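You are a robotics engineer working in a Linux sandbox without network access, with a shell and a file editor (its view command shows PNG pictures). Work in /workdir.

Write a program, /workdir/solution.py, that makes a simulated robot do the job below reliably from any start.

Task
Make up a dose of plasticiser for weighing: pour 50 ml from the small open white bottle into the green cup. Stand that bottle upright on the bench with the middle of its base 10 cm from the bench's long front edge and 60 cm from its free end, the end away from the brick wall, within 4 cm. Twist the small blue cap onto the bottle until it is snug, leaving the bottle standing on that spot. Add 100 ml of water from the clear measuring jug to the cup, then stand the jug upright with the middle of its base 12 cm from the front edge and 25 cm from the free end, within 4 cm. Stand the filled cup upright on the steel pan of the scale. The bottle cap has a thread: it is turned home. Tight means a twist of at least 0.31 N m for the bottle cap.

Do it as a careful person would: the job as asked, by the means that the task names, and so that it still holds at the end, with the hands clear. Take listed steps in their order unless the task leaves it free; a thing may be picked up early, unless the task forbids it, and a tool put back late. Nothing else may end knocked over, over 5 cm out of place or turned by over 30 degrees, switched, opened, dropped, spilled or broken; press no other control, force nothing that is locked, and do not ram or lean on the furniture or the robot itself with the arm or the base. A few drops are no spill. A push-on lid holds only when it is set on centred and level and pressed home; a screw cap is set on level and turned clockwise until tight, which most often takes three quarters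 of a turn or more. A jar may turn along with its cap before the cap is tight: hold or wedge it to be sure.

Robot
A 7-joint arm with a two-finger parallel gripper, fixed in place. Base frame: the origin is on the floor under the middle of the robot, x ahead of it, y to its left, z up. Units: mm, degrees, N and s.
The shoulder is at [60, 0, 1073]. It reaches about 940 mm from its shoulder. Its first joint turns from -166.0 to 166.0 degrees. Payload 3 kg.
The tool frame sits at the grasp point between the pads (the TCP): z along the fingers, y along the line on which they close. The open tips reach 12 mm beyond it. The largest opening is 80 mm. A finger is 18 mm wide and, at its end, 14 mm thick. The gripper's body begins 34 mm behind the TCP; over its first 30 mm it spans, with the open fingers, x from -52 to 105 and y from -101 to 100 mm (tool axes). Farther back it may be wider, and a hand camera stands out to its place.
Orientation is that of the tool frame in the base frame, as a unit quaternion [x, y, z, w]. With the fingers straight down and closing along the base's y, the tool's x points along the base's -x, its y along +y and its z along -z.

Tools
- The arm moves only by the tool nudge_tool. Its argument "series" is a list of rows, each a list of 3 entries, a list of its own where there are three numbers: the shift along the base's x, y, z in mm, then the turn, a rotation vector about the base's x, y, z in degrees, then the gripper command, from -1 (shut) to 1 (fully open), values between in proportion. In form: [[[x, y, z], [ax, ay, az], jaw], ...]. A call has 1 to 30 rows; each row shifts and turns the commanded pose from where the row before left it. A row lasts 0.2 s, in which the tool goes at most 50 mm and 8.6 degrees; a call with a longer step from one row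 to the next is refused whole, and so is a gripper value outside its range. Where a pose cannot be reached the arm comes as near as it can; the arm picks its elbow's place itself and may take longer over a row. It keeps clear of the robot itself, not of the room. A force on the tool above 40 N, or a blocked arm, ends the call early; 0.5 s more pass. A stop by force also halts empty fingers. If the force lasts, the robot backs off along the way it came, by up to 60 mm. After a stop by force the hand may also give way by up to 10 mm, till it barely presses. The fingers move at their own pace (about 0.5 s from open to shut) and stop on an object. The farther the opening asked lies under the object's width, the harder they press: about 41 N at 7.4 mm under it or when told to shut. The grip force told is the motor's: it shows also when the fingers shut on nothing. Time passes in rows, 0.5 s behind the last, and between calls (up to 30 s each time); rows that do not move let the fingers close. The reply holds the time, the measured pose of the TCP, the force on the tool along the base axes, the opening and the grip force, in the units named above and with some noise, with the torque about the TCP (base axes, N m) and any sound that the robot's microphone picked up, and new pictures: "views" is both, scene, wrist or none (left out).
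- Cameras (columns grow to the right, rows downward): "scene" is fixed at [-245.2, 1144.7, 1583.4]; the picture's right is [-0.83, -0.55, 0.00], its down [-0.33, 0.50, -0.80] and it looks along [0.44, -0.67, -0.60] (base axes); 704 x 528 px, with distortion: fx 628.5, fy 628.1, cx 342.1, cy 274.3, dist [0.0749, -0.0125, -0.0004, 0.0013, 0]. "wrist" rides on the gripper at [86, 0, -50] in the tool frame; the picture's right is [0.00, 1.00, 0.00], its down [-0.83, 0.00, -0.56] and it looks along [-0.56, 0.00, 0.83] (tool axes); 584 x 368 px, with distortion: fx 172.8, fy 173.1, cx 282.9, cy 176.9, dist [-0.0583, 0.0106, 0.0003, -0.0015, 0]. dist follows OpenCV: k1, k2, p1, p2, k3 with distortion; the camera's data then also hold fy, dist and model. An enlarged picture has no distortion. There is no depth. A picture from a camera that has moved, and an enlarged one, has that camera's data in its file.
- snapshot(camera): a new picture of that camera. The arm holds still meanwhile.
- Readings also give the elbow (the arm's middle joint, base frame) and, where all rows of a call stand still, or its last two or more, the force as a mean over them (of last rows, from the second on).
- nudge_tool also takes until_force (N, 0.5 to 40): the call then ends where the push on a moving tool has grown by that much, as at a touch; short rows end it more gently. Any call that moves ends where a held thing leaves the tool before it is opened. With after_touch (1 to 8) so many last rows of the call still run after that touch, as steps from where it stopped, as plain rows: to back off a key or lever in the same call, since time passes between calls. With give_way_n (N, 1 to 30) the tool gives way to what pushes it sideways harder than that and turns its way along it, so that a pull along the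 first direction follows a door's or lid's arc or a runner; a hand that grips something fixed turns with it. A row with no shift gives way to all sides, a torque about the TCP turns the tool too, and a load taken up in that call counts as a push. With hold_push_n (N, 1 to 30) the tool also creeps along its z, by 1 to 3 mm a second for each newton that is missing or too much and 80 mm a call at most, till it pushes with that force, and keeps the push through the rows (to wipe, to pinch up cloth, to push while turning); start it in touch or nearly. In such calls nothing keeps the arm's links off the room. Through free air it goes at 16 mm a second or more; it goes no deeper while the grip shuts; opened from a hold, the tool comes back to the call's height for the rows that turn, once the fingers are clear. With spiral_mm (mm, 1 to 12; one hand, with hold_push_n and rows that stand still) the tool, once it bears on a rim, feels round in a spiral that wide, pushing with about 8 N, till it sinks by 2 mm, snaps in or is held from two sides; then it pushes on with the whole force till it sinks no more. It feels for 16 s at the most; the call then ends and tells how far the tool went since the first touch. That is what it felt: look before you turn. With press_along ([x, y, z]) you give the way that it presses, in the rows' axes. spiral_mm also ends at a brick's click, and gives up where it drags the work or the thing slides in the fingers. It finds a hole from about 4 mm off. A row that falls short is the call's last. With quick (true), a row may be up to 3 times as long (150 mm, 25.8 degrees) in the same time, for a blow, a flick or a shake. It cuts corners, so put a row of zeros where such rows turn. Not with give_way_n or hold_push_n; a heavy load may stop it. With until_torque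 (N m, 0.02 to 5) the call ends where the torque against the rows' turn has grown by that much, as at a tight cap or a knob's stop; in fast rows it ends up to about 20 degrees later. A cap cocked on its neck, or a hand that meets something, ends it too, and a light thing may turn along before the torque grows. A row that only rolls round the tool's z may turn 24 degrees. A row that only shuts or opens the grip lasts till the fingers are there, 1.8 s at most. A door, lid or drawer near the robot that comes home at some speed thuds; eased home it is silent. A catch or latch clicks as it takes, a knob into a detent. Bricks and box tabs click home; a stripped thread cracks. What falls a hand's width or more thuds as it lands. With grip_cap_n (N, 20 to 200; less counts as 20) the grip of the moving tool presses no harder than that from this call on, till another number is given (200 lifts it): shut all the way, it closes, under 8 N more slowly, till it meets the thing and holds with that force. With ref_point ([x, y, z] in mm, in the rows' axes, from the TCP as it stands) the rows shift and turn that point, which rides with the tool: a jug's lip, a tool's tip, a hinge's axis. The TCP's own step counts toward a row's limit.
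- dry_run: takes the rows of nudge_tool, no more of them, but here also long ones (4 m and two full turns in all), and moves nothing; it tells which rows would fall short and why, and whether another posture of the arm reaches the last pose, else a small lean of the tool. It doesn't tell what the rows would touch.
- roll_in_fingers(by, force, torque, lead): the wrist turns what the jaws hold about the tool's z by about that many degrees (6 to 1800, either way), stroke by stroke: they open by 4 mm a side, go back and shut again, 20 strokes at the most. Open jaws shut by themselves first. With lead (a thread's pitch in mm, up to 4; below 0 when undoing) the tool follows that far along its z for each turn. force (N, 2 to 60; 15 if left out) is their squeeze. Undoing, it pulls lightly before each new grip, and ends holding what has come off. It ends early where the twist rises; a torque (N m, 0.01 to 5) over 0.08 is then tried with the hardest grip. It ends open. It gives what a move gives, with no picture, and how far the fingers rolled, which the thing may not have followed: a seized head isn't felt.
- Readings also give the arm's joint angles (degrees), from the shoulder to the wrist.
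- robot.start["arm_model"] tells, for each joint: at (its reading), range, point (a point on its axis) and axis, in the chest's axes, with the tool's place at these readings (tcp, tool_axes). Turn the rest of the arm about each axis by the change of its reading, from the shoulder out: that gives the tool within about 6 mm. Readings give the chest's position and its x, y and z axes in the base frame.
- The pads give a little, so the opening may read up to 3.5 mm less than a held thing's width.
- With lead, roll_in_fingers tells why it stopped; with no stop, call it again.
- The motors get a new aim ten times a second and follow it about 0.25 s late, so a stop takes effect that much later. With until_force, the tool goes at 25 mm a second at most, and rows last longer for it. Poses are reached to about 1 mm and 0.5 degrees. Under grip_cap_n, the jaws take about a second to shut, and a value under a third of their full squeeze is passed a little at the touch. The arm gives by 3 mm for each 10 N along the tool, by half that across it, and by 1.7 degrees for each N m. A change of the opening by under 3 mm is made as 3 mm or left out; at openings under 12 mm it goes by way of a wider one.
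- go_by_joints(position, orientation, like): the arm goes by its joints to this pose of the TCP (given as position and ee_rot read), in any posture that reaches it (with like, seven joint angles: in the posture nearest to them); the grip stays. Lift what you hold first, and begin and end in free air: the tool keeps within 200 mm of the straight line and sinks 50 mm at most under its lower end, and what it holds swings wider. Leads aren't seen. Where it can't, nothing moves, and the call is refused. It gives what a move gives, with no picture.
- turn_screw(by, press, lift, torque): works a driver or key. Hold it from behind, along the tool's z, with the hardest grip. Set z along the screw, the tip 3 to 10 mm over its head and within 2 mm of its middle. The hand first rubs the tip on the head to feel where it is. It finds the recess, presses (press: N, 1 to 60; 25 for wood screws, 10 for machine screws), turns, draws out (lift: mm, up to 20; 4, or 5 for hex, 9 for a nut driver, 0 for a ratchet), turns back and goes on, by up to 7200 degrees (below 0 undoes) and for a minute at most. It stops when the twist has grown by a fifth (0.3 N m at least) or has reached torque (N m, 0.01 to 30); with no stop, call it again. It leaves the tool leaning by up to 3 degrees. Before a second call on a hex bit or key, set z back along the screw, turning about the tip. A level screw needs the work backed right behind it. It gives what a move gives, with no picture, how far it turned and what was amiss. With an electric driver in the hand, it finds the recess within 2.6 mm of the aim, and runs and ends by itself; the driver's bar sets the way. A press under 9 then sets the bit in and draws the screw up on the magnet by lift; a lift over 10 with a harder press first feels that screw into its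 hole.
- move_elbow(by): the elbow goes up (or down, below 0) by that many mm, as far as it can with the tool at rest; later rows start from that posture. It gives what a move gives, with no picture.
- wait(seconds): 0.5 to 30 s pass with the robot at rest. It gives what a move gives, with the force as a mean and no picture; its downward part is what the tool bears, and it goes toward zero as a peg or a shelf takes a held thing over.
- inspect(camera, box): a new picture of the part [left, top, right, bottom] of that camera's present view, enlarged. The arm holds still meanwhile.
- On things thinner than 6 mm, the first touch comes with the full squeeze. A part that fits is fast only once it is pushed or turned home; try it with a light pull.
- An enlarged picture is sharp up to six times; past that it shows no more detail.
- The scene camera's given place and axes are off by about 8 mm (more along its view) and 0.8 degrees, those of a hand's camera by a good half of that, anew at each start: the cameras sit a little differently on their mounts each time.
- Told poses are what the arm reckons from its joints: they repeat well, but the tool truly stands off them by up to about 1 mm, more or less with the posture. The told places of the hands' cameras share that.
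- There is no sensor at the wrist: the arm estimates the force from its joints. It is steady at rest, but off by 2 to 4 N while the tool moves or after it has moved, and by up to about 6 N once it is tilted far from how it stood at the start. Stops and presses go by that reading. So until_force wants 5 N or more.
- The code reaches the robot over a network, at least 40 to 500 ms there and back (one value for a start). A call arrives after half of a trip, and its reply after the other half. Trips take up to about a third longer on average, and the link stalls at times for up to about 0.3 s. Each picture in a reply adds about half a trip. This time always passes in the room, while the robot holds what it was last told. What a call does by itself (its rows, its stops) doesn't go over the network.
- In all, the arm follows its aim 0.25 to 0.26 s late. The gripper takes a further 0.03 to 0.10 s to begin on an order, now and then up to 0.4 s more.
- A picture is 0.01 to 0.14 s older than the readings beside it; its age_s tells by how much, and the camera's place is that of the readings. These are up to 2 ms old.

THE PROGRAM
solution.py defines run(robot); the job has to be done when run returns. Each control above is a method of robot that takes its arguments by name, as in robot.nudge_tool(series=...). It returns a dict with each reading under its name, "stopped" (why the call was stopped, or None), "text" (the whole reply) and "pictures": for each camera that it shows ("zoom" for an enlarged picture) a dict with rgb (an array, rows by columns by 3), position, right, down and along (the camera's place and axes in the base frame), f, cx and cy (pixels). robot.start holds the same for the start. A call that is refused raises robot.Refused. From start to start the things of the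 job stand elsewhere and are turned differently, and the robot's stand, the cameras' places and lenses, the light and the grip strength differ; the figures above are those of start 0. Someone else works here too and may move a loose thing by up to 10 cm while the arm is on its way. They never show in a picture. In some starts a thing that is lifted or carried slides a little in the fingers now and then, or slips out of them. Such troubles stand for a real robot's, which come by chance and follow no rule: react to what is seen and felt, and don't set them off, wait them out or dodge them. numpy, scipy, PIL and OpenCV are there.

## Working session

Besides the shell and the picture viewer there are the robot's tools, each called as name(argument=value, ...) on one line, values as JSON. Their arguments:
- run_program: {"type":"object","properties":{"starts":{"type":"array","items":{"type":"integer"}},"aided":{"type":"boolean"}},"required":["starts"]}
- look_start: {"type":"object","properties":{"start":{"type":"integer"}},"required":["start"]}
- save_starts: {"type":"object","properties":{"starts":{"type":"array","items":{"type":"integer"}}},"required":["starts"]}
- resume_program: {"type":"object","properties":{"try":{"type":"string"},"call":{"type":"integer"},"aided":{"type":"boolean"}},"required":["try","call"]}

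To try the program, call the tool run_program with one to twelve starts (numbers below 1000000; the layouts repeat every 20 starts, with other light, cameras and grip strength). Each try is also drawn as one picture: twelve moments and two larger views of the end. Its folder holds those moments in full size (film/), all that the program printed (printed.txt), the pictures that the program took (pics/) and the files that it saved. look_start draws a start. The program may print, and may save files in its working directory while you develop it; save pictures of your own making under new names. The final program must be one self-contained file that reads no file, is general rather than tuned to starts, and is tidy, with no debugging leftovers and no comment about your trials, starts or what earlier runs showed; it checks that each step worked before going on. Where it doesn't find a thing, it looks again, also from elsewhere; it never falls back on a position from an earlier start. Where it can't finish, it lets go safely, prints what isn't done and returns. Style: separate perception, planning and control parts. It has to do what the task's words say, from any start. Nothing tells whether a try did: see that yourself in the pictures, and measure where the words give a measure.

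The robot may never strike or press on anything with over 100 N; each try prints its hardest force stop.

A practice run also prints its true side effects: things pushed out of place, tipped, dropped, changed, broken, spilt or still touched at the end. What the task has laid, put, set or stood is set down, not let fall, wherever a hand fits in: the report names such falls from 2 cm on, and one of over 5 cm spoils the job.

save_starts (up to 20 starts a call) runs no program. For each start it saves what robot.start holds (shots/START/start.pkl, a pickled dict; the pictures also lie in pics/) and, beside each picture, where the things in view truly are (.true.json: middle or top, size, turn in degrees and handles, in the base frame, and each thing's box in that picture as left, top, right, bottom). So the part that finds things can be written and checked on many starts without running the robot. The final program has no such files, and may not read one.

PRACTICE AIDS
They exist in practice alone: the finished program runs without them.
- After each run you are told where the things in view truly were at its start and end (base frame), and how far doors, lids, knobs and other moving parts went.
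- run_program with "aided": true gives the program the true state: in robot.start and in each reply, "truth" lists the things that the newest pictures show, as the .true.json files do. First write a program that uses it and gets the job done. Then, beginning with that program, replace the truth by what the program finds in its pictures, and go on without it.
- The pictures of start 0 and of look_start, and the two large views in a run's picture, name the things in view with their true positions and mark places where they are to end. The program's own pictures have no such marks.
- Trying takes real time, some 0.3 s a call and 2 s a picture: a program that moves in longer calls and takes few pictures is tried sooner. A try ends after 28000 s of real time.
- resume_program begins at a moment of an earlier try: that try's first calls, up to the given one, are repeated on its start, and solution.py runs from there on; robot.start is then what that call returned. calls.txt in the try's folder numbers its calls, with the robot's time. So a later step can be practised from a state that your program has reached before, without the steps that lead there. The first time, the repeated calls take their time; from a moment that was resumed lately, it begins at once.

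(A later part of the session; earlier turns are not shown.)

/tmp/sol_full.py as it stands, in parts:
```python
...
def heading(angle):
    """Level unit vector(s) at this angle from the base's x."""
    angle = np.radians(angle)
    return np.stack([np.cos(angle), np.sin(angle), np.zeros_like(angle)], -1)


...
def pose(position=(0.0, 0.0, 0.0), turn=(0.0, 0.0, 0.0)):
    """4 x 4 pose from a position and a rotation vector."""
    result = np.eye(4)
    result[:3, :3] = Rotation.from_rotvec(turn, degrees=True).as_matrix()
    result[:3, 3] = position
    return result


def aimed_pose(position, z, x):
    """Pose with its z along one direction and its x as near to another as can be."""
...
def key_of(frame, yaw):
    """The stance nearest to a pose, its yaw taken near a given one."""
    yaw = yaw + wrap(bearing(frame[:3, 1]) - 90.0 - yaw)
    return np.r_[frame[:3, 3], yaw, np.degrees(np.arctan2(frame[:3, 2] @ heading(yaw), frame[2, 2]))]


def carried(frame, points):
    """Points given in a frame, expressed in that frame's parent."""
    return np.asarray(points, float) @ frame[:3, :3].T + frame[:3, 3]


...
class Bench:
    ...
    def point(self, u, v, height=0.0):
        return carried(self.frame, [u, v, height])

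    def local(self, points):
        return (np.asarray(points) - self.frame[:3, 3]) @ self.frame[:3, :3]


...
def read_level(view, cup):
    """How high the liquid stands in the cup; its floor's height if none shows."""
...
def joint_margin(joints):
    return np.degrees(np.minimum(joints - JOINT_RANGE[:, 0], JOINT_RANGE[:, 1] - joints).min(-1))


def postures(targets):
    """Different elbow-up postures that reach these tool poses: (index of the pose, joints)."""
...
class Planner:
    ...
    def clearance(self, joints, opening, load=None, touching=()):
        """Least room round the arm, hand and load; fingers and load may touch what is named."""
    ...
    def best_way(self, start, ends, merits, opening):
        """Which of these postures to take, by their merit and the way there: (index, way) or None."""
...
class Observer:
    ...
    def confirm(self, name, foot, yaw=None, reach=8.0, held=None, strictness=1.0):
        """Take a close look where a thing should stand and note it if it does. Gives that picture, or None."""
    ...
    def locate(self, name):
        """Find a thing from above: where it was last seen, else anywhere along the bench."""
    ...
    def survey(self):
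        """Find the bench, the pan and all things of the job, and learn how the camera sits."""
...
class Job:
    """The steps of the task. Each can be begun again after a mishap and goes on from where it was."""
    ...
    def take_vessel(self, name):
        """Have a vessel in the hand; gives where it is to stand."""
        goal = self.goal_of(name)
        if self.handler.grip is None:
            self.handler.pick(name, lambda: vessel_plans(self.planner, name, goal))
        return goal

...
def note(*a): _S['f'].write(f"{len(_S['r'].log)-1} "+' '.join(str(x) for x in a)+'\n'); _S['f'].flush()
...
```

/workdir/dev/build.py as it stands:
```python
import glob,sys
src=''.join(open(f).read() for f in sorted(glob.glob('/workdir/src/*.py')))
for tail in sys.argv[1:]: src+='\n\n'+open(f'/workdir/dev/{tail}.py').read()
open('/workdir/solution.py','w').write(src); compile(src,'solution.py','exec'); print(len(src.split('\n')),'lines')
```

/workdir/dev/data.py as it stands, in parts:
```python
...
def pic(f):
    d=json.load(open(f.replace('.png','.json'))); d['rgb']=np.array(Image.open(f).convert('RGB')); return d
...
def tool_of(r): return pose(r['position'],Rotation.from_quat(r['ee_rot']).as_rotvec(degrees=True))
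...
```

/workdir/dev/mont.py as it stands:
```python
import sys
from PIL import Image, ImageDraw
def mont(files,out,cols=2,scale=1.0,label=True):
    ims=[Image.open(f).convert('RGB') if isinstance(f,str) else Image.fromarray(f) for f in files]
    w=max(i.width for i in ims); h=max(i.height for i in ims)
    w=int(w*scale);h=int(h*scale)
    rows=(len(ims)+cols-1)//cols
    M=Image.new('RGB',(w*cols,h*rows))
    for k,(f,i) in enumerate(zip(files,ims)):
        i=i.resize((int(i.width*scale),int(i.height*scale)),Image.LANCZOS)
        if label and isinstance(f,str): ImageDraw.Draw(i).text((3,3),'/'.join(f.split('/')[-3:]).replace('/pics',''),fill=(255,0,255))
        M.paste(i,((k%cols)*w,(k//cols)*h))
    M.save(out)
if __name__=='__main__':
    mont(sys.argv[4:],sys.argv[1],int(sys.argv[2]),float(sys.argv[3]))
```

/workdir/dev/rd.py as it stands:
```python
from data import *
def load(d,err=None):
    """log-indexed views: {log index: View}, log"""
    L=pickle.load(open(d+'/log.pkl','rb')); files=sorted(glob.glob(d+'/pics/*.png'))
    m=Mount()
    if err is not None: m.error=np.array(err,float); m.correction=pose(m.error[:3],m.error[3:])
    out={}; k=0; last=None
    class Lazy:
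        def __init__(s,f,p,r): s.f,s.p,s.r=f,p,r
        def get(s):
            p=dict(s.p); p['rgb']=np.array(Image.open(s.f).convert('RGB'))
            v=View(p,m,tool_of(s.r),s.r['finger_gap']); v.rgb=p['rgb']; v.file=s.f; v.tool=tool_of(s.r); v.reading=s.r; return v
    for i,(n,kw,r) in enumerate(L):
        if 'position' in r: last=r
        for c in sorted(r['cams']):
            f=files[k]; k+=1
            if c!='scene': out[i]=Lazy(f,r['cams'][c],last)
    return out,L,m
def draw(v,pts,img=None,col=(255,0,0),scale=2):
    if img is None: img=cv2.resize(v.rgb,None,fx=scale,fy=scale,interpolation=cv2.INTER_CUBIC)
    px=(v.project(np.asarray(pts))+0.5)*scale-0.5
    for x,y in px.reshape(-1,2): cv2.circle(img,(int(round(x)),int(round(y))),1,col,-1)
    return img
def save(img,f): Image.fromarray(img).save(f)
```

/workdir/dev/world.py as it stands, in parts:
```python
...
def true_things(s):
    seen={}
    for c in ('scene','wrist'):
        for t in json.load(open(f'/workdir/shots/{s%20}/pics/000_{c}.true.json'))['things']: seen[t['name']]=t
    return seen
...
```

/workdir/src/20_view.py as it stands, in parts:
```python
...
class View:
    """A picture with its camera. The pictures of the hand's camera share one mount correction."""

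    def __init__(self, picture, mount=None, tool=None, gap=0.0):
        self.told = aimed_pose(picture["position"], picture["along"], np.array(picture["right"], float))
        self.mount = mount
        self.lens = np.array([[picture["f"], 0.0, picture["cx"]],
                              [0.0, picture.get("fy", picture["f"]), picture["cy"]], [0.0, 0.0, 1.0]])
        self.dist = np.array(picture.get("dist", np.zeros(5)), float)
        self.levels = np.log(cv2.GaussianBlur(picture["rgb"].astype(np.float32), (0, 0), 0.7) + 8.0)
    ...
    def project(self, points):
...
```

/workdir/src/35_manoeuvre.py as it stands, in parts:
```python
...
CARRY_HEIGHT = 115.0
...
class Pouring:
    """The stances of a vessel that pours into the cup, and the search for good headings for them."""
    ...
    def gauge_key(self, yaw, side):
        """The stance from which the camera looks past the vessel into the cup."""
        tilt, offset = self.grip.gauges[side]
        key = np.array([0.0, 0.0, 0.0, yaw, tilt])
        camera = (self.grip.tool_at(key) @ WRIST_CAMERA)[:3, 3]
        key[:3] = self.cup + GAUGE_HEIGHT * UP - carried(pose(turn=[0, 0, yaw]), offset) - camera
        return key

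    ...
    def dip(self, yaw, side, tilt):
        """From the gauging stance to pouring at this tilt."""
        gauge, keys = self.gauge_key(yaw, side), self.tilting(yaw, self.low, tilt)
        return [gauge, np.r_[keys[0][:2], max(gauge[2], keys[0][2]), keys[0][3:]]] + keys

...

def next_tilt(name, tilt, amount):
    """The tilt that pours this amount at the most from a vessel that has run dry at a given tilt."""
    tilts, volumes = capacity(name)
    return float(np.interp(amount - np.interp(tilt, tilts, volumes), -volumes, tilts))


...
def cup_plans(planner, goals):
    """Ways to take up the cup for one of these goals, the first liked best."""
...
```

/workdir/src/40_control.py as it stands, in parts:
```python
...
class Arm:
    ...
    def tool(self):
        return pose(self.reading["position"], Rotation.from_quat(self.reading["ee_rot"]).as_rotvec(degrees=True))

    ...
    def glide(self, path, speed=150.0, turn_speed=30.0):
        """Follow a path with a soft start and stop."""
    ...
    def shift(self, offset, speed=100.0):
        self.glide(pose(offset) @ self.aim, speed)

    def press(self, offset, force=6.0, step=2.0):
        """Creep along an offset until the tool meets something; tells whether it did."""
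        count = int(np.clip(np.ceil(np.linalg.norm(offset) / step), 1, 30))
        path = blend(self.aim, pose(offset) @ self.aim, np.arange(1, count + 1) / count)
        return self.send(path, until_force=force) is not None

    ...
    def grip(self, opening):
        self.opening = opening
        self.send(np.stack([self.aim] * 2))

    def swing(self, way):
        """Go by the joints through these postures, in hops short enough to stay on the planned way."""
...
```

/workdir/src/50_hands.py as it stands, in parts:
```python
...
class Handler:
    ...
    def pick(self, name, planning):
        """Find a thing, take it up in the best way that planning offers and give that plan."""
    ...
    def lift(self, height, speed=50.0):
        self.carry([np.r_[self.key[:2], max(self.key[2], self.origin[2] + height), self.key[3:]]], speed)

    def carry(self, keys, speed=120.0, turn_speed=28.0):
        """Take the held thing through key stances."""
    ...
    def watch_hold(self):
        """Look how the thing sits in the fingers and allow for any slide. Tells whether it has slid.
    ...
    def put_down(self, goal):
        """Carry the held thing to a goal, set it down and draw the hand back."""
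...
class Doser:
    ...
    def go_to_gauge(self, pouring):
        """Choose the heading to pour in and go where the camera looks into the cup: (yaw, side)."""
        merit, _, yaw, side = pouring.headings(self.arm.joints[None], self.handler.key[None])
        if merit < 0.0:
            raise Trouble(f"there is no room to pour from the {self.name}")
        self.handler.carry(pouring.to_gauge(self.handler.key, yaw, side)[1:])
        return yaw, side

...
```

View /tmp/o.png

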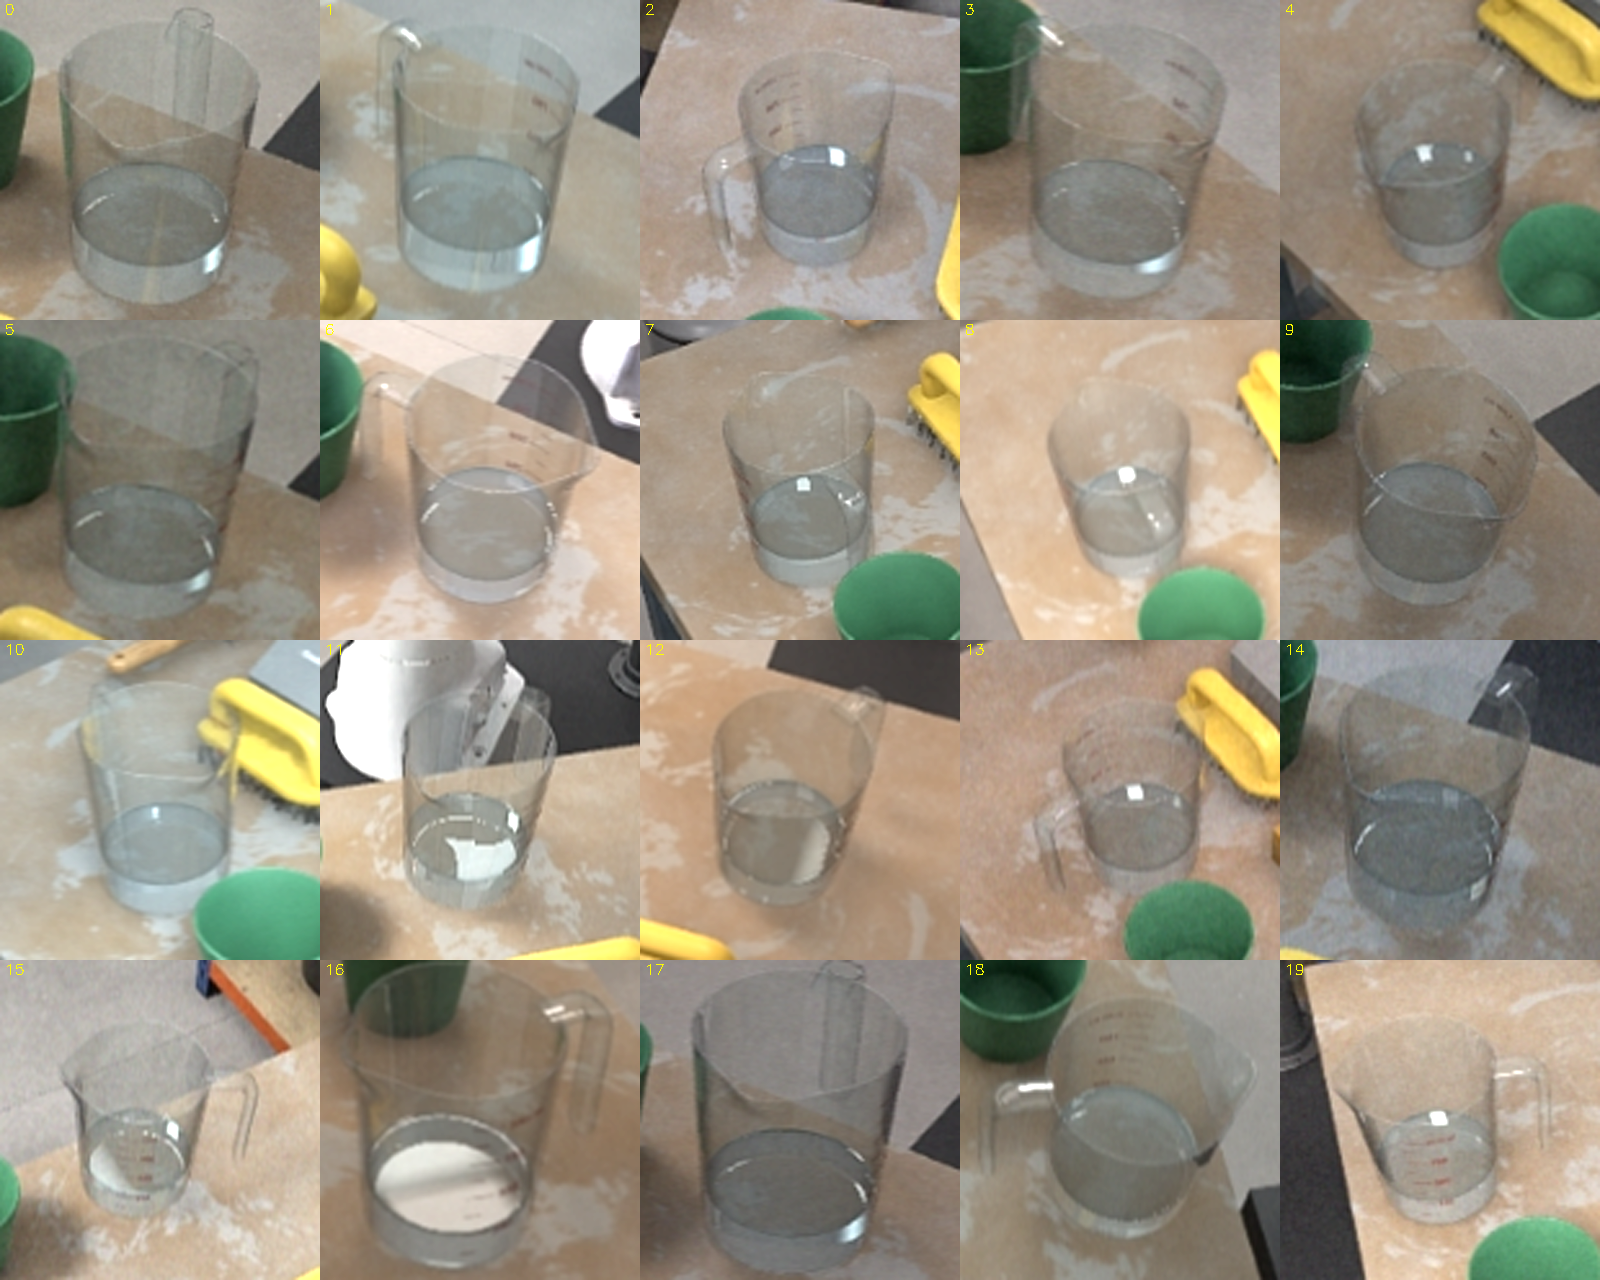

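```bash
cd /workdir && cat > dev/tail_cal.py <<'E'
def dev_run(robot):
    job=Job(robot); job.observer.survey()
    h,arm,ob,sc=job.handler,job.arm,job.observer,job.scene; b=sc.bench
    u,v,_=b.local(sc.pan)
    goal=sc.pan-55*heading(b.yaw+90)
    h.put_down(h.pick("cup", lambda: cup_plans(job.planner,[goal])).goal)
    sv=View(robot.start['pictures']['scene']); c=sv.project(b.point(u,v+135,345))
    box=[int(max(c[0]-60,0)),int(max(c[1]-50,0)),int(min(c[0]+60,704)),int(c[1]+50)]
    def display():
        robot.inspect(camera='scene',box=box); note('DISPLAY')
    display()
    t=[x for x in robot.start['truth'] if 'tare' in x['name']][0]
    top=np.array(t['handles'][0]); ax=np.array(t['axis']); ax/=np.linalg.norm(ax)
    T=np.array([aimed_pose(top-130*ax,ax,heading(y)) for y in range(0,360,20)])
    i,J=postures(T); c=job.planner.best_way(arm.joints,J,np.minimum(1,np.minimum(job.planner.clearance(J,0)/25,joint_margin(J)/20)),0)
    arm.swing(c[1]); arm.grip(0); arm.glide(pose(top-30*ax-arm.aim[:3,3])@arm.aim); print(arm.press(26*ax,12.0,1.5),(arm.tool[:3,3]-top)@ax); arm.shift(-110*ax)
    ob.locate('cup'); display()
    spot=job.take_vessel('jug')
    d=job.dosers['jug']; pouring=Pouring(job.planner,h.grip,spot); h.lift(CARRY_HEIGHT+150)
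    course=d.go_to_gauge(pouring)
    def level():
        view=ob.confirm('cup',sc.foot['cup'],reach=12.0,held=h.held)
        return read_level(view,sc.foot['cup'])
    lv=level(); out=[]
    tilt=54.0
    for k in range(50):
        tilt+=1.0 if lv<5 else 0.3 if lv<20 else 0.6
        globals()['next_tilt']=lambda *a: tilt
        d.dip(pouring,*course)
        if h.watch_hold(): h.carry([pouring.gauge_key(*course)], 50.0, 10.0); tilt-=1.5
        lv=level(); display()
        if lv>5: out.append((round(d.tilt,1),round(lv,1)))
        if lv>39: break
    print(' '.join(f'{a}:{b}' for a,b in out))
E
python3 dev/build.py tail_log tail_cal
```

```text
2193 lines
```

run_program(starts=[7], aided=true)

```text
start 7: the program ran to its end; ended at 135 s after 76 calls; force stops 0; side effects: scale tare was pressed out of turn; picture: runs/025_start7/film.png
truly, at the start (base frame, mm): plasticiser bottle middle [621.0, 458.0, 932.0], turned 6.0 degrees; mixing cup middle [330.0, 440.0, 893.0], turned 0.0 degrees; front of the bench top [750.0, 440.0, 850.0], turned 0.0 degrees; measuring jug middle [185.0, 440.0, 922.0], turned 0.0 degrees; bench scale pan top [190.0, 880.0, 955.0], turned 0.0 degrees; scrubbing brush middle [147.0, 620.0, 892.0], turned 2.0 degrees; wire brush middle [-65.0, 735.0, 870.0], turned 93.0 degrees; bench scale tare button middle [250.0, 716.0, 914.0], slid to -0.0 (shut 0.0, open 2.0)
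truly, at the end (base frame, mm): plasticiser bottle middle [621.0, 458.0, 932.0], turned 6.0 degrees; mixing cup middle [190.0, 818.0, 998.0], turned 148.0 degrees; front of the bench top [750.0, 440.0, 850.0], turned 0.0 degrees; measuring jug middle [185.0, 440.0, 922.0], turned 0.0 degrees; scrubbing brush middle [147.0, 620.0, 892.0], turned 2.0 degrees; masonry sponge middle [320.0, 620.0, 873.0]; bench scale tare button middle [250.0, 716.0, 914.0], slid to -0.0 (shut 0.0, open 2.0)
truly, parts that move: bench scale tare button slides from 0 (shut) to 2 (open) mm: -0 at the start, -0 to 1.6 on the way, -0 at the end; spray bottle trigger turns from 0 (shut) to 20 (open) degrees: -0 at the start, -0 to -0 on the way, -0 at the end; power isolator turns from -90 (shut) to 0 (open) degrees: 0 at the start, 0 to 0 on the way, 0 at the end; mortar pump slides from 0 (shut) to 35 (open) mm: -0 at the start, -0 to -0 on the way, -0 at the end; start button slides from 0 (shut) to 5 (open) mm: -0 at the start, -0 to -0 on the way, -0 at the end
True -10.342551499096038
Traceback (most recent call last):
  File "solution.py", line 2152, in run
    try: _G.get('dev_run',_run)(robot)
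         ~~~~~~~~~~~~~~~~~~~~~~^^^^^^^
  File "solution.py", line 2176, in dev_run
    spot=job.take_vessel('jug')
  File "solution.py", line 2054, in take_vessel
    self.handler.pick(name, lambda: vessel_plans(self.planner, name, goal))
    ~~~~~~~~~~~~~~~~~^^^^^^^^^^^^^^^^^^^^^^^^^^^^^^^^^^^^^^^^^^^^^^^^^^^^^^
  File "solution.py", line 1614, in pick
    raise Trouble(f"the {name} could not be taken up")
<run_path>.Trouble: the jug could not be taken up
```

```bash
cd /workdir && cat > /tmp/g.py <<'E'
import sys; sys.path.insert(0,'/workdir/dev')
from rd import *
for s in range(20):
    f=f'/workdir/shots/{s}/pics/000_scene.png'; p=pic(f)
    T=json.load(open(f.replace('.png','.true.json'))); T=T if isinstance(T,list) else T.get('things',T)
    x=[x for x in T if 'pan' in x['name']]
    if x:
        x=x[0]; top=np.array(x.get('top') or x.get('centre')); eye=np.array(p['position'])
        print(s,top,x['yaw'],round(np.hypot(*(top[:2]-[60,0]))),'front' if (top-eye)@heading(x['yaw']+90)>-60 else '')
E
python3 /tmp/g.py; python3 dev/mont.py /tmp/o.png 3 0.6 $(grep -l '"scene"' runs/025_start7/pics/*zoom.json | sed s/json/png/) $(ls runs/025_start7/pics/*zoom.png | tail -3)
```

```text
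0 [140. 880. 955.] 0.0 884 
1 [190. 842. 955.] 0.0 852 
2 [140. 854. 955.] 0.0 858 front
3 [190. 890. 955.] 0.0 899 
4 [ 768. -140.  955.] -90.0 722 front
5 [140. 866. 955.] 0.0 870 
6 [ 90. 780. 955.] 0.0 781 
7 [190. 880. 955.] 0.0 890 front
8 [140. 880. 955.] 0.0 884 front
9 [ 90. 840. 955.] 0.0 841 front
10 [190. 763. 955.] 0.0 774 front
11 [602. 474. 955.] -45.0 720 
12 [190. 854. 955.] 0.0 864 
13 [140. 880. 955.] 0.0 884 front
14 [140. 880. 955.] 0.0 884 
15 [460. 757. 955.] -45.0 856 
16 [140. 853. 955.] 0.0 857 front
17 [140. 880. 955.] 0.0 884 
18 [140. 830. 955.] 0.0 834 front
19 [190. 764. 955.] 0.0 775 front
```

run_program(starts=[4,10], aided=true)

```text
start 4: the program ran to its end; ended at 1303 s after 486 calls; force stops 0; side effects: spilled 22 ml or g; scale tare was pressed out of turn; jug is still touched; something was spilt; picture: runs/026_start4/film.png
truly, at the start (base frame, mm): plasticiser bottle middle [365.0, -534.0, 932.0], turned -48.0 degrees; mixing cup middle [328.0, -280.0, 893.0], turned -90.0 degrees; front of the bench top [340.0, -700.0, 850.0], turned -90.0 degrees; measuring jug middle [334.0, -143.0, 922.0], turned 8.0 degrees; bench scale pan top [768.0, -140.0, 955.0], turned -90.0 degrees; scrubbing brush middle [508.0, -97.0, 892.0], turned -88.0 degrees; bench scale tare button middle [604.0, -200.0, 914.0], slid to -0.0 (shut 0.0, open 2.0); masonry sponge middle [508.0, -270.0, 873.0]
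truly, at the end (base frame, mm): plasticiser bottle middle [365.0, -534.0, 932.0], turned -48.0 degrees; mixing cup middle [709.0, -140.0, 998.0], turned 0.0 degrees; front of the bench top [340.0, -700.0, 850.0], turned -90.0 degrees; measuring jug middle [602.0, -310.0, 1182.0], turned 77.0 degrees; bench scale pan top [768.0, -140.0, 955.0], turned -90.0 degrees; mortar pump middle [885.0, -365.0, 1054.0], slid to -0.0 (shut 0.0, open 35.0); bench scale tare button middle [604.0, -200.0, 914.0], slid to -0.0 (shut 0.0, open 2.0); bench scale middle [748.0, -140.0, 1060.0], turned -90.0 degrees; power isolator middle [788.0, -510.0, 990.0], turned to 0.0 degrees (shut -90.0, open 0.0); masonry sponge middle [508.0, -270.0, 873.0]; scrubbing brush middle [508.0, -97.0, 892.0], turned -88.0 degrees; mortar dropping middle [508.0, -400.0, 861.0], turned 10.0 degrees; belt direction switch middle [787.0, -585.0, 990.0], turned to 40.0 degrees (shut -40.0, open 40.0); start button middle [793.0, -510.0, 905.0], slid to -0.0 (shut 0.0, open 5.0); half brick middle [543.0, -520.0, 878.0], turned -82.0 degrees
truly, parts that move: bench scale tare button slides from 0 (shut) to 2 (open) mm: -0 at the start, -0 to 1.6 on the way, -0 at the end; power isolator turns from -90 (shut) to 0 (open) degrees: 0 at the start, 0 to 0 on the way, 0 at the end; start button slides from 0 (shut) to 5 (open) mm: -0 at the start, -0 to -0 on the way, -0 at the end; spray bottle trigger turns from 0 (shut) to 20 (open) degrees: -0 at the start, -0 to -0 on the way, -0 at the end; mortar pump slides from 0 (shut) to 35 (open) mm: -0 at the start, -0 to -0 on the way, -0 at the end; belt direction switch turns from -40 (shut) to 40 (open) degrees: 40 at the start, 40 to 40 on the way, 40 at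 the end
True -10.170525693289546
64.2:9.9 64.2:9.8 64.2:9.7 64.2:9.8 64.2:9.8 64.2:9.8 64.2:11.3 64.2:11.4 64.2:11.3 64.2:11.3 64.2:11.4 64.3:11.4 64.8:12.2 64.8:12.3 65.3:13.7 65.3:13.6 65.3:13.7 65.3:13.7 65.3:13.7 65.3:13.9 65.3:13.7 65.3:13.8 65.3:13.7 65.3:13.7 65.3:13.7 65.7:15.3 65.7:14.9 66.1:15.6 66.6:17.9 66.9:19.0 67.1:19.1 67.5:20.1 67.7:20.4 68.1:21.8 68.1:21.6

start 10: the program ran to its end; ended at 740 s after 317 calls; force stops 0; side effects: scale tare was pressed out of turn; jug is still touched; picture: runs/026_start10/film.png
truly, at the start (base frame, mm): plasticiser bottle middle [584.0, 325.0, 932.0], turned 18.0 degrees; mixing cup middle [330.0, 323.0, 893.0], turned 0.0 degrees; front of the bench top [750.0, 340.0, 850.0], turned 0.0 degrees; measuring jug middle [159.0, 360.0, 922.0], turned 169.0 degrees; bench scale pan top [190.0, 763.0, 955.0], turned 0.0 degrees; scrubbing brush middle [147.0, 503.0, 892.0], turned 2.0 degrees; bench scale tare button middle [250.0, 599.0, 914.0], slid to -0.0 (shut 0.0, open 2.0); wire brush middle [-65.0, 618.0, 870.0], turned 93.0 degrees; bench scale middle [190.0, 743.0, 1060.0], turned 0.0 degrees; spray bottle trigger middle [-97.0, 863.0, 1075.0], turned to -0.0 degrees (shut 0.0, open 20.0); masonry sponge middle [320.0, 503.0, 873.0]; spray bottle middle [-61.0, 863.0, 985.0], turned 0.0 degrees
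truly, at the end (base frame, mm): plasticiser bottle middle [584.0, 325.0, 932.0], turned 18.0 degrees; mixing cup middle [193.0, 703.0, 998.0], turned -32.0 degrees; front of the bench top [750.0, 340.0, 850.0], turned 0.0 degrees; measuring jug middle [123.0, 687.0, 1175.0], turned 171.0 degrees; bench scale pan top [190.0, 763.0, 955.0], turned 0.0 degrees; spray bottle trigger middle [-97.0, 863.0, 1075.0], turned to -0.0 degrees (shut 0.0, open 20.0); bench scale middle [190.0, 743.0, 1060.0], turned 0.0 degrees; bench scale tare button middle [250.0, 599.0, 914.0], slid to -0.0 (shut 0.0, open 2.0); spray bottle middle [-61.0, 863.0, 985.0], turned 0.0 degrees; mortar pump middle [415.0, 885.0, 1054.0], slid to -0.0 (shut 0.0, open 35.0); scrubbing brush middle [147.0, 503.0, 892.0], turned 2.0 degrees; wire brush middle [-65.0, 618.0, 870.0], turned 93.0 degrees
truly, parts that move: bench scale tare button slides from 0 (shut) to 2 (open) mm: -0 at the start, -0 to 1.4 on the way, -0 at the end; spray bottle trigger turns from 0 (shut) to 20 (open) degrees: -0 at the start, -0 to -0 on the way, -0 at the end; power isolator turns from -90 (shut) to 0 (open) degrees: 0 at the start, 0 to 0 on the way, 0 at the end; mortar pump slides from 0 (shut) to 35 (open) mm: -0 at the start, -0 to -0 on the way, -0 at the end; start button slides from 0 (shut) to 5 (open) mm: -0 at the start, -0 to -0 on the way, -0 at the end
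True -10.103515641027716
Traceback (most recent call last):
  File "solution.py", line 2152, in run
    try: _G.get('dev_run',_run)(robot)
         ~~~~~~~~~~~~~~~~~~~~~~^^^^^^^
  File "solution.py", line 2187, in dev_run
    d.dip(pouring,*course)
    ~~~~~^^^^^^^^^^^^^^^^^
  File "solution.py", line 2133, in g
    r=f(*a,**k); after(r,*a,**k); return r
  File "solution.py", line 1836, in dip
    handler.carry(way[1:])
    ~~~~~~~~~~~~~^^^^^^^^^
  File "solution.py", line 1664, in carry
    self.arm.glide(key_path(keys[None], self.grip.held, 20.0, 4.0)[0], speed, turn_speed)
    ~~~~~~~~~~~~~~^^^^^^^^^^^^^^^^^^^^^^^^^^^^^^^^^^^^^^^^^^^^^^^^^^^^^^^^^^^^^^^^^^^^^^^
  File "solution.py", line 1342, in glide
    raise Trouble(f"a move was cut short ({cut})")
<run_path>.Trouble: a move was cut short (out of reach)
```

```bash
cd /workdir && cat > /tmp/d.py <<'E'
import sys; sys.path.insert(0,'/workdir/dev')
from rd import *
d=sys.argv[1]
L=pickle.load(open(d+'/log.pkl','rb')); files=sorted(glob.glob(d+'/pics/*.png'))
F={};k=0
for i,(n,kw,r) in enumerate(L):
    for c in sorted(r['cams']): F[i]=files[k]; k+=1
N=[l.split() for l in open(d+'/notes.txt')]
ims=[]; lv=None; tilt=None
for n in N:
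    if n[1]=='level': lv=n[2]
    if n[1]=='dip':
        i=int(n[0])-1; t=[x for x in L[i][2]['truth'] if x['name']=='measuring jug']; tilt=t[0]['tilt'] if t else None
    if n[1]=='DISPLAY':
        im=np.array(Image.open(F[int(n[0])]).convert('RGB')); h,w=im.shape[:2]
        im=cv2.resize(im[h//5:h*4//5,w//5:w*4//5],(150,120)); cv2.putText(im,f'{n[0]} {lv} t{tilt}',(2,12),0,0.42,(255,255,0),1); ims.append(im)
while len(ims)%10: ims.append(0*ims[0])
save(np.vstack([np.hstack(ims[k:k+10]) for k in range(0,len(ims),10)]),sys.argv[2])
E
python3 /tmp/d.py runs/026_start4 /tmp/o.png; python3 /tmp/d.py runs/026_start10 /tmp/o2.png; grep -E "SLID|plan|close|HEARD" runs/026_start4/notes.txt runs/026_start10/notes.txt | cut -d: -f2 | tr '\n' ';'
```

```text
33 plan ('cup', np.float64(0.98), array([48.,  0., 67.]), np.float64(340.0));41 close cup True 2.8 20.8;53 HEARD click;65 plan ('jug', np.float64(0.69), array([-51.,  26., 123.]), np.float64(190.0));74 close jug True 4.5 20.2;83 SLID;92 SLID;101 SLID;174 SLID;207 SLID;256 SLID;321 SLID;330 SLID;475 SLID;41 plan ('cup', np.float64(0.98), array([48.,  0., 67.]), np.float64(320.0));49 close cup True 2.0 22.8;61 HEARD click;76 plan ('jug', np.float64(0.65), array([-52.,  26., 129.]), np.float64(348.5));85 close jug True 4.3 22.3;126 SLID;175 SLID;224 SLID;313 SLID;
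```

View /tmp/o.png

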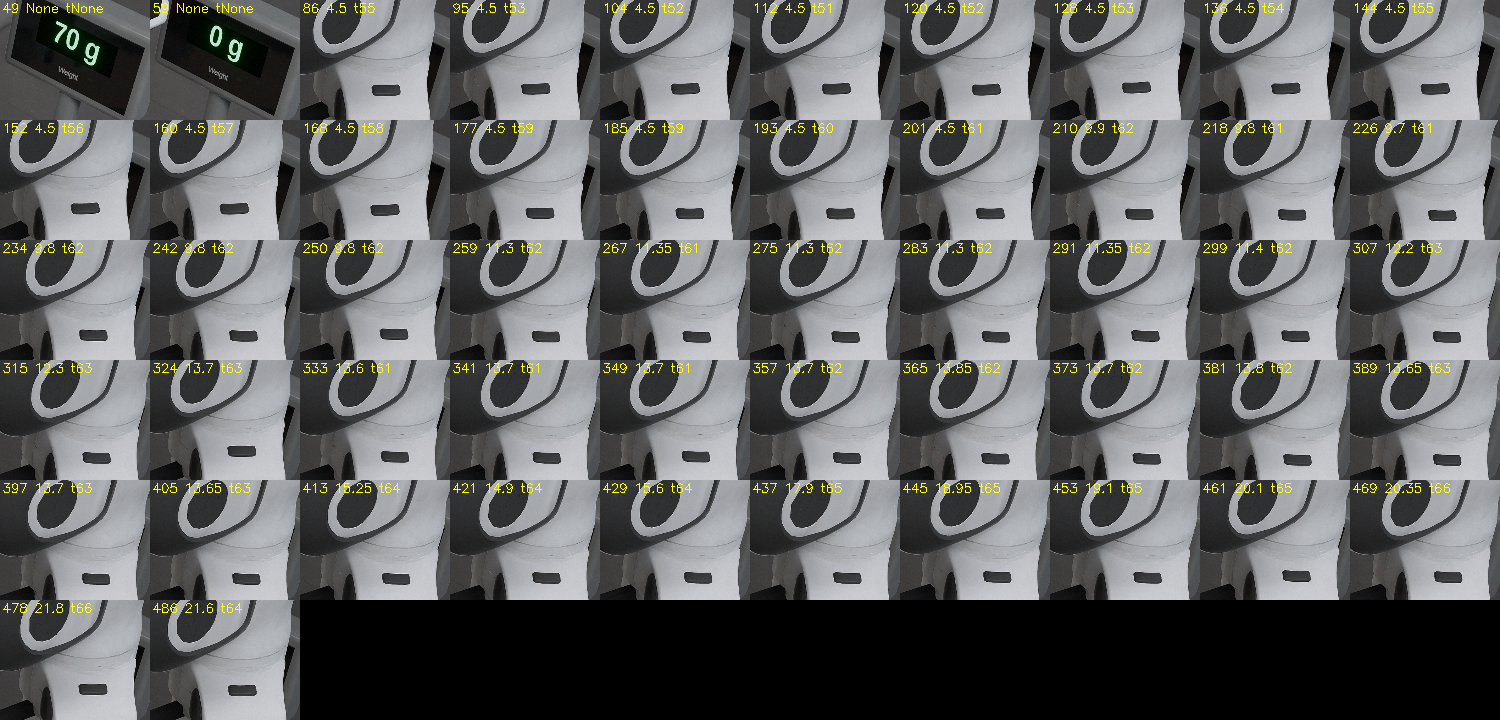

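View /workdir/runs/026_start4/film.png

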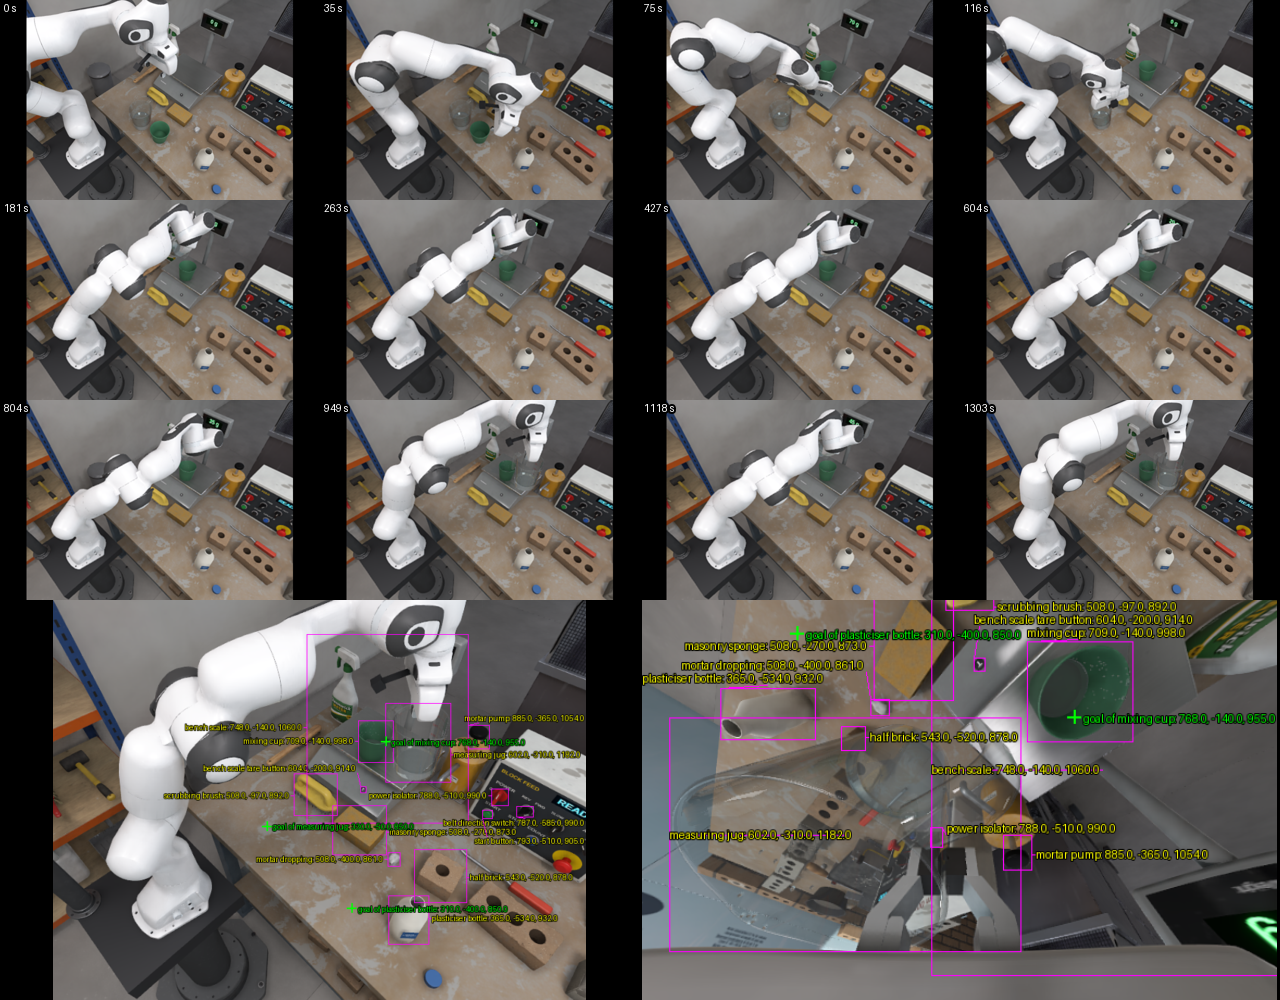

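```bash
cd /workdir && ls runs/026_start4/film; cat > /tmp/d2.py <<'E'
import sys; sys.path.insert(0,'/workdir/dev')
from rd import *
d='runs/026_start4'
V,L,m=load(d,np.load(d+'/mount.npy'))
N=[l.split() for l in open(d+'/notes.txt')]
lev=[(int(n[0]),n[2]) for n in N if n[1]=='level']
ims=[]
for i,lv in [lev[k] for k in (13,14,15,16,22,28,30,40,43,45,48,50)]:
    im=cv2.resize(V[i].get().rgb,(400,310)); im=np.clip(im*1.5,0,255).astype(np.uint8); cv2.putText(im,f'{i} {lv}',(4,14),0,0.5,(255,255,0),1); ims.append(im)
fs=sorted(glob.glob(d+'/film/*'))
for f in fs[7:9]+fs[10:12]:
    im=np.array(Image.open(f).convert('RGB')); ims.append(cv2.resize(im[20:240,330:614],(400,310)))
save(np.vstack([np.hstack(ims[k:k+4]) for k in range(0,16,4)]),'/tmp/o.png')
E
python3 /tmp/d2.py
```

```text
00_0s.png
01_35s.png
02_75s.png
03_116s.png
04_181s.png
05_263s.png
06_427s.png
07_604s.png
08_804s.png
09_949s.png
10_1118s.png
11_1303s.png
```

View /tmp/o.png

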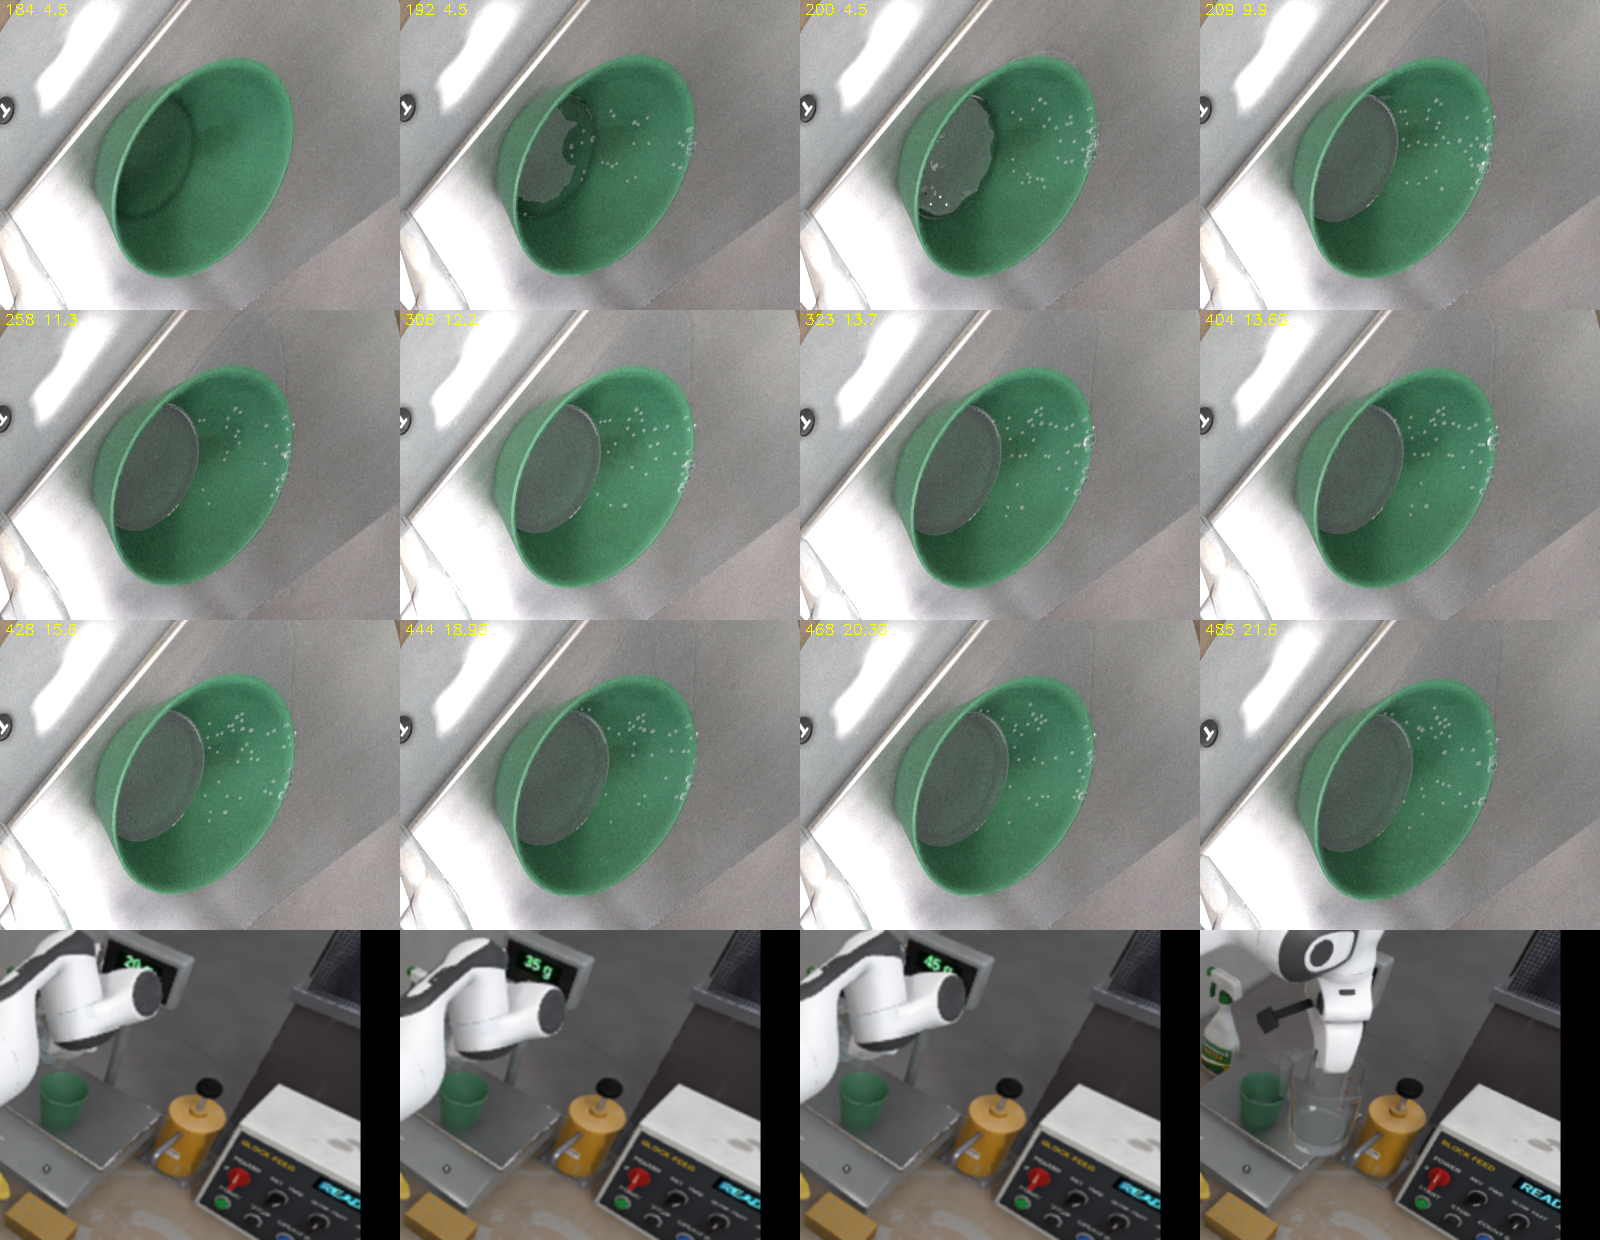

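View /tmp/o2.png

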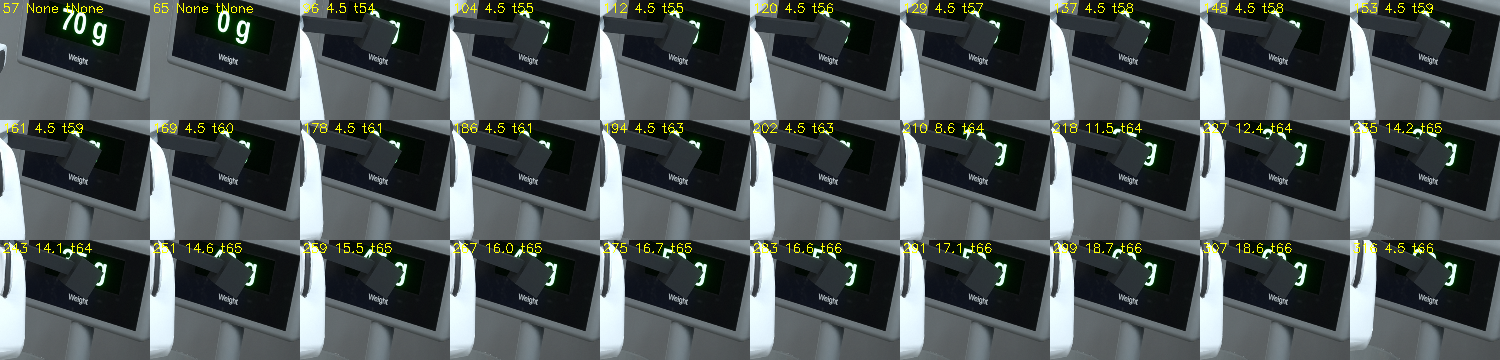

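```bash
cd /workdir && cat > /tmp/e.py <<'E'
import sys; sys.path.insert(0,'/workdir/dev')
from rd import *
d=sys.argv[1]
V,L,m=load(d,np.load(d+'/mount.npy'))
N=[l.split() for l in open(d+'/notes.txt')]
lines=open(d+'/notes.txt').read().split('\n')
slid=[int(n[0]) for n in N if n[1]=='SLID']
print([l for l in lines if ' held ' in l][0])
for l in lines:
    if ' held ' in l and int(l.split()[0]) in slid: print(l)
S=pickle.load(open(d+'/state.pkl','rb')); held=S['held'][-1][2]; i0=S['held'][-1][0]
cup=S['foot']['cup']
dips=[int(n[0])-1 for n in N if n[1]=='dip']
for i in dips[::5]:
    r=L[i][2]; t=[x for x in r['truth'] if x['name']=='measuring jug'][0]; f=tool_of(r)@held
    mid=carried(f,[-16,0,72.5])
    print(i,r['t'],'true',t['centre'],t['yaw'],t['tilt'],'nominal',mid.round(),key_of(f,0)[3:].round(),'lip-cup',(carried(f,[70.5,0,145])-cup).round(), r['finger_gap'])
for T in (604,804,1118):
    i=[k for k,(n,kw,r) in enumerate(L) if r.get('t',0) and r['t']>=T]
    if i: print(T,i[0],L[i[0]][0],L[i[0]][2]['t'],[l for l in lines if ' level ' in l and abs(int(l.split()[0])-i[0])<9])
E
python3 /tmp/e.py runs/026_start4; python3 /tmp/e.py runs/026_start10
```

```text
73 held jug [-2.5 -0.6  1. ] -1.2 0.51 0.06
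83 held jug [  0.2   0.6 -14.5] 3.1 0.45 0.09
92 held jug [ -3.2  -1.8 -13.8] 0.3 0.42 0.12
101 held jug [  8.2   1.8 -11.2] 0.6 0.55 0.2
174 held jug [ 3.2  1.8 -3.7] -2.5 0.45 0.14
207 held jug [1.7 1.2 7.9] -1.0 0.49 0.13
256 held jug [-3.2  1.2 -3.3] -1.1 0.49 0.26
321 held jug [-5.6  0.6  6.7] 2.5 0.49 0.08
330 held jug [ 4.2  1.2 -0.7] -2.7 0.46 0.12
475 held jug [-5.   1.8  2.7] 3.0 0.45 0.08
81 145.3 true [751.0, -27.0, 1110.0] 69.0 55 nominal [ 749.  -26. 1111.] [-110.   55.] lip-cup [  4.  12. 126.] 4.5
124 262.6 true [766.0, -1.0, 1082.0] 82.0 53 nominal [ 763.   -4. 1088.] [-113.   54.] lip-cup [ 13.  36. 105.] 2.9
164 379.8 true [765.0, 0.0, 1088.0] 82.0 58 nominal [ 760.   -3. 1094.] [-113.   59.] lip-cup [ 12.  38. 102.] 2.9
205 498.8 true [766.0, 2.0, 1094.0] 85.0 62 nominal [ 761.   -1. 1099.] [-111.   64.] lip-cup [16. 43. 99.] 2.9
246 615.7 true [767.0, -7.0, 1095.0] 84.0 62 nominal [ 762.  -11. 1101.] [-111.   64.] lip-cup [ 19.  33. 100.] 2.9
287 733.2 true [767.0, -2.0, 1095.0] 85.0 62 nominal [ 762.   -6. 1102.] [-110.   64.] lip-cup [ 19.  38. 100.] 2.9
328 851.9 true [766.0, -7.0, 1097.0] 84.0 61 nominal [ 759.  -10. 1104.] [-112.   63.] lip-cup [ 14.  34. 105.] 2.9
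369 966.8 true [763.0, -7.0, 1097.0] 85.0 62 nominal [ 757.  -10. 1104.] [-109.   65.] lip-cup [ 15.  34. 102.] 2.9
409 1082.5 true [763.0, -8.0, 1101.0] 86.0 64 nominal [ 757.  -12. 1107.] [-110.   66.] lip-cup [ 15.  33. 103.] 2.9
449 1200.5 true [764.0, -8.0, 1103.0] 86.0 65 nominal [ 757.  -12. 1109.] [-109.   67.] lip-cup [ 16.  34. 102.] 2.9
604 243 nudge_tool 604.3 ['241 level 9.8 23.0', '249 level 9.8 23.0']
804 312 nudge_tool 809.3 ['306 level 12.2 33.8', '314 level 12.3 34.3']
1118 422 nudge_tool 1118.0 ['420 level 14.9 46.2', '428 level 15.6 49.4']
84 held jug [0.4 1.8 2.4] -0.3 0.53 0.16
126 held jug [ 0.  -1.2 -0.8] 3.1 0.55 0.13
175 held jug [ 0.7 -1.2  0.7] 3.9 0.57 0.15
224 held jug [-0.2 -0.6 -0.7] 3.9 0.57 0.16
313 held jug [-0.8  0.   0. ] 3.9 0.55 0.12
92 149.5 true [76.0, 728.0, 1109.0] 172.0 54 nominal [  73.  726. 1110.] [-11.  55.] lip-cup [-11.   3. 126.] 4.3
133 256.0 true [78.0, 729.0, 1110.0] 172.0 58 nominal [  75.  724. 1114.] [-9. 60.] lip-cup [-12.   4. 120.] 4.3
173 362.7 true [81.0, 731.0, 1114.0] 173.0 61 nominal [  77.  723. 1119.] [-9. 65.] lip-cup [-14.   3. 117.] 4.3
214 471.1 true [84.0, 729.0, 1118.0] 174.0 64 nominal [  80.  718. 1125.] [-6. 70.] lip-cup [-14.   3. 114.] 4.3
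255 579.1 true [83.0, 728.0, 1119.0] 174.0 65 nominal [  80.  715. 1127.] [-3. 72.] lip-cup [-16.   5. 113.] 4.3
295 687.4 true [85.0, 728.0, 1120.0] 174.0 66 nominal [  81.  714. 1129.] [-3. 73.] lip-cup [-16.   3. 112.] 4.3
604 264 nudge_tool 605.6 ['258 level 15.5 49.0', '266 level 16.0 51.3']
```

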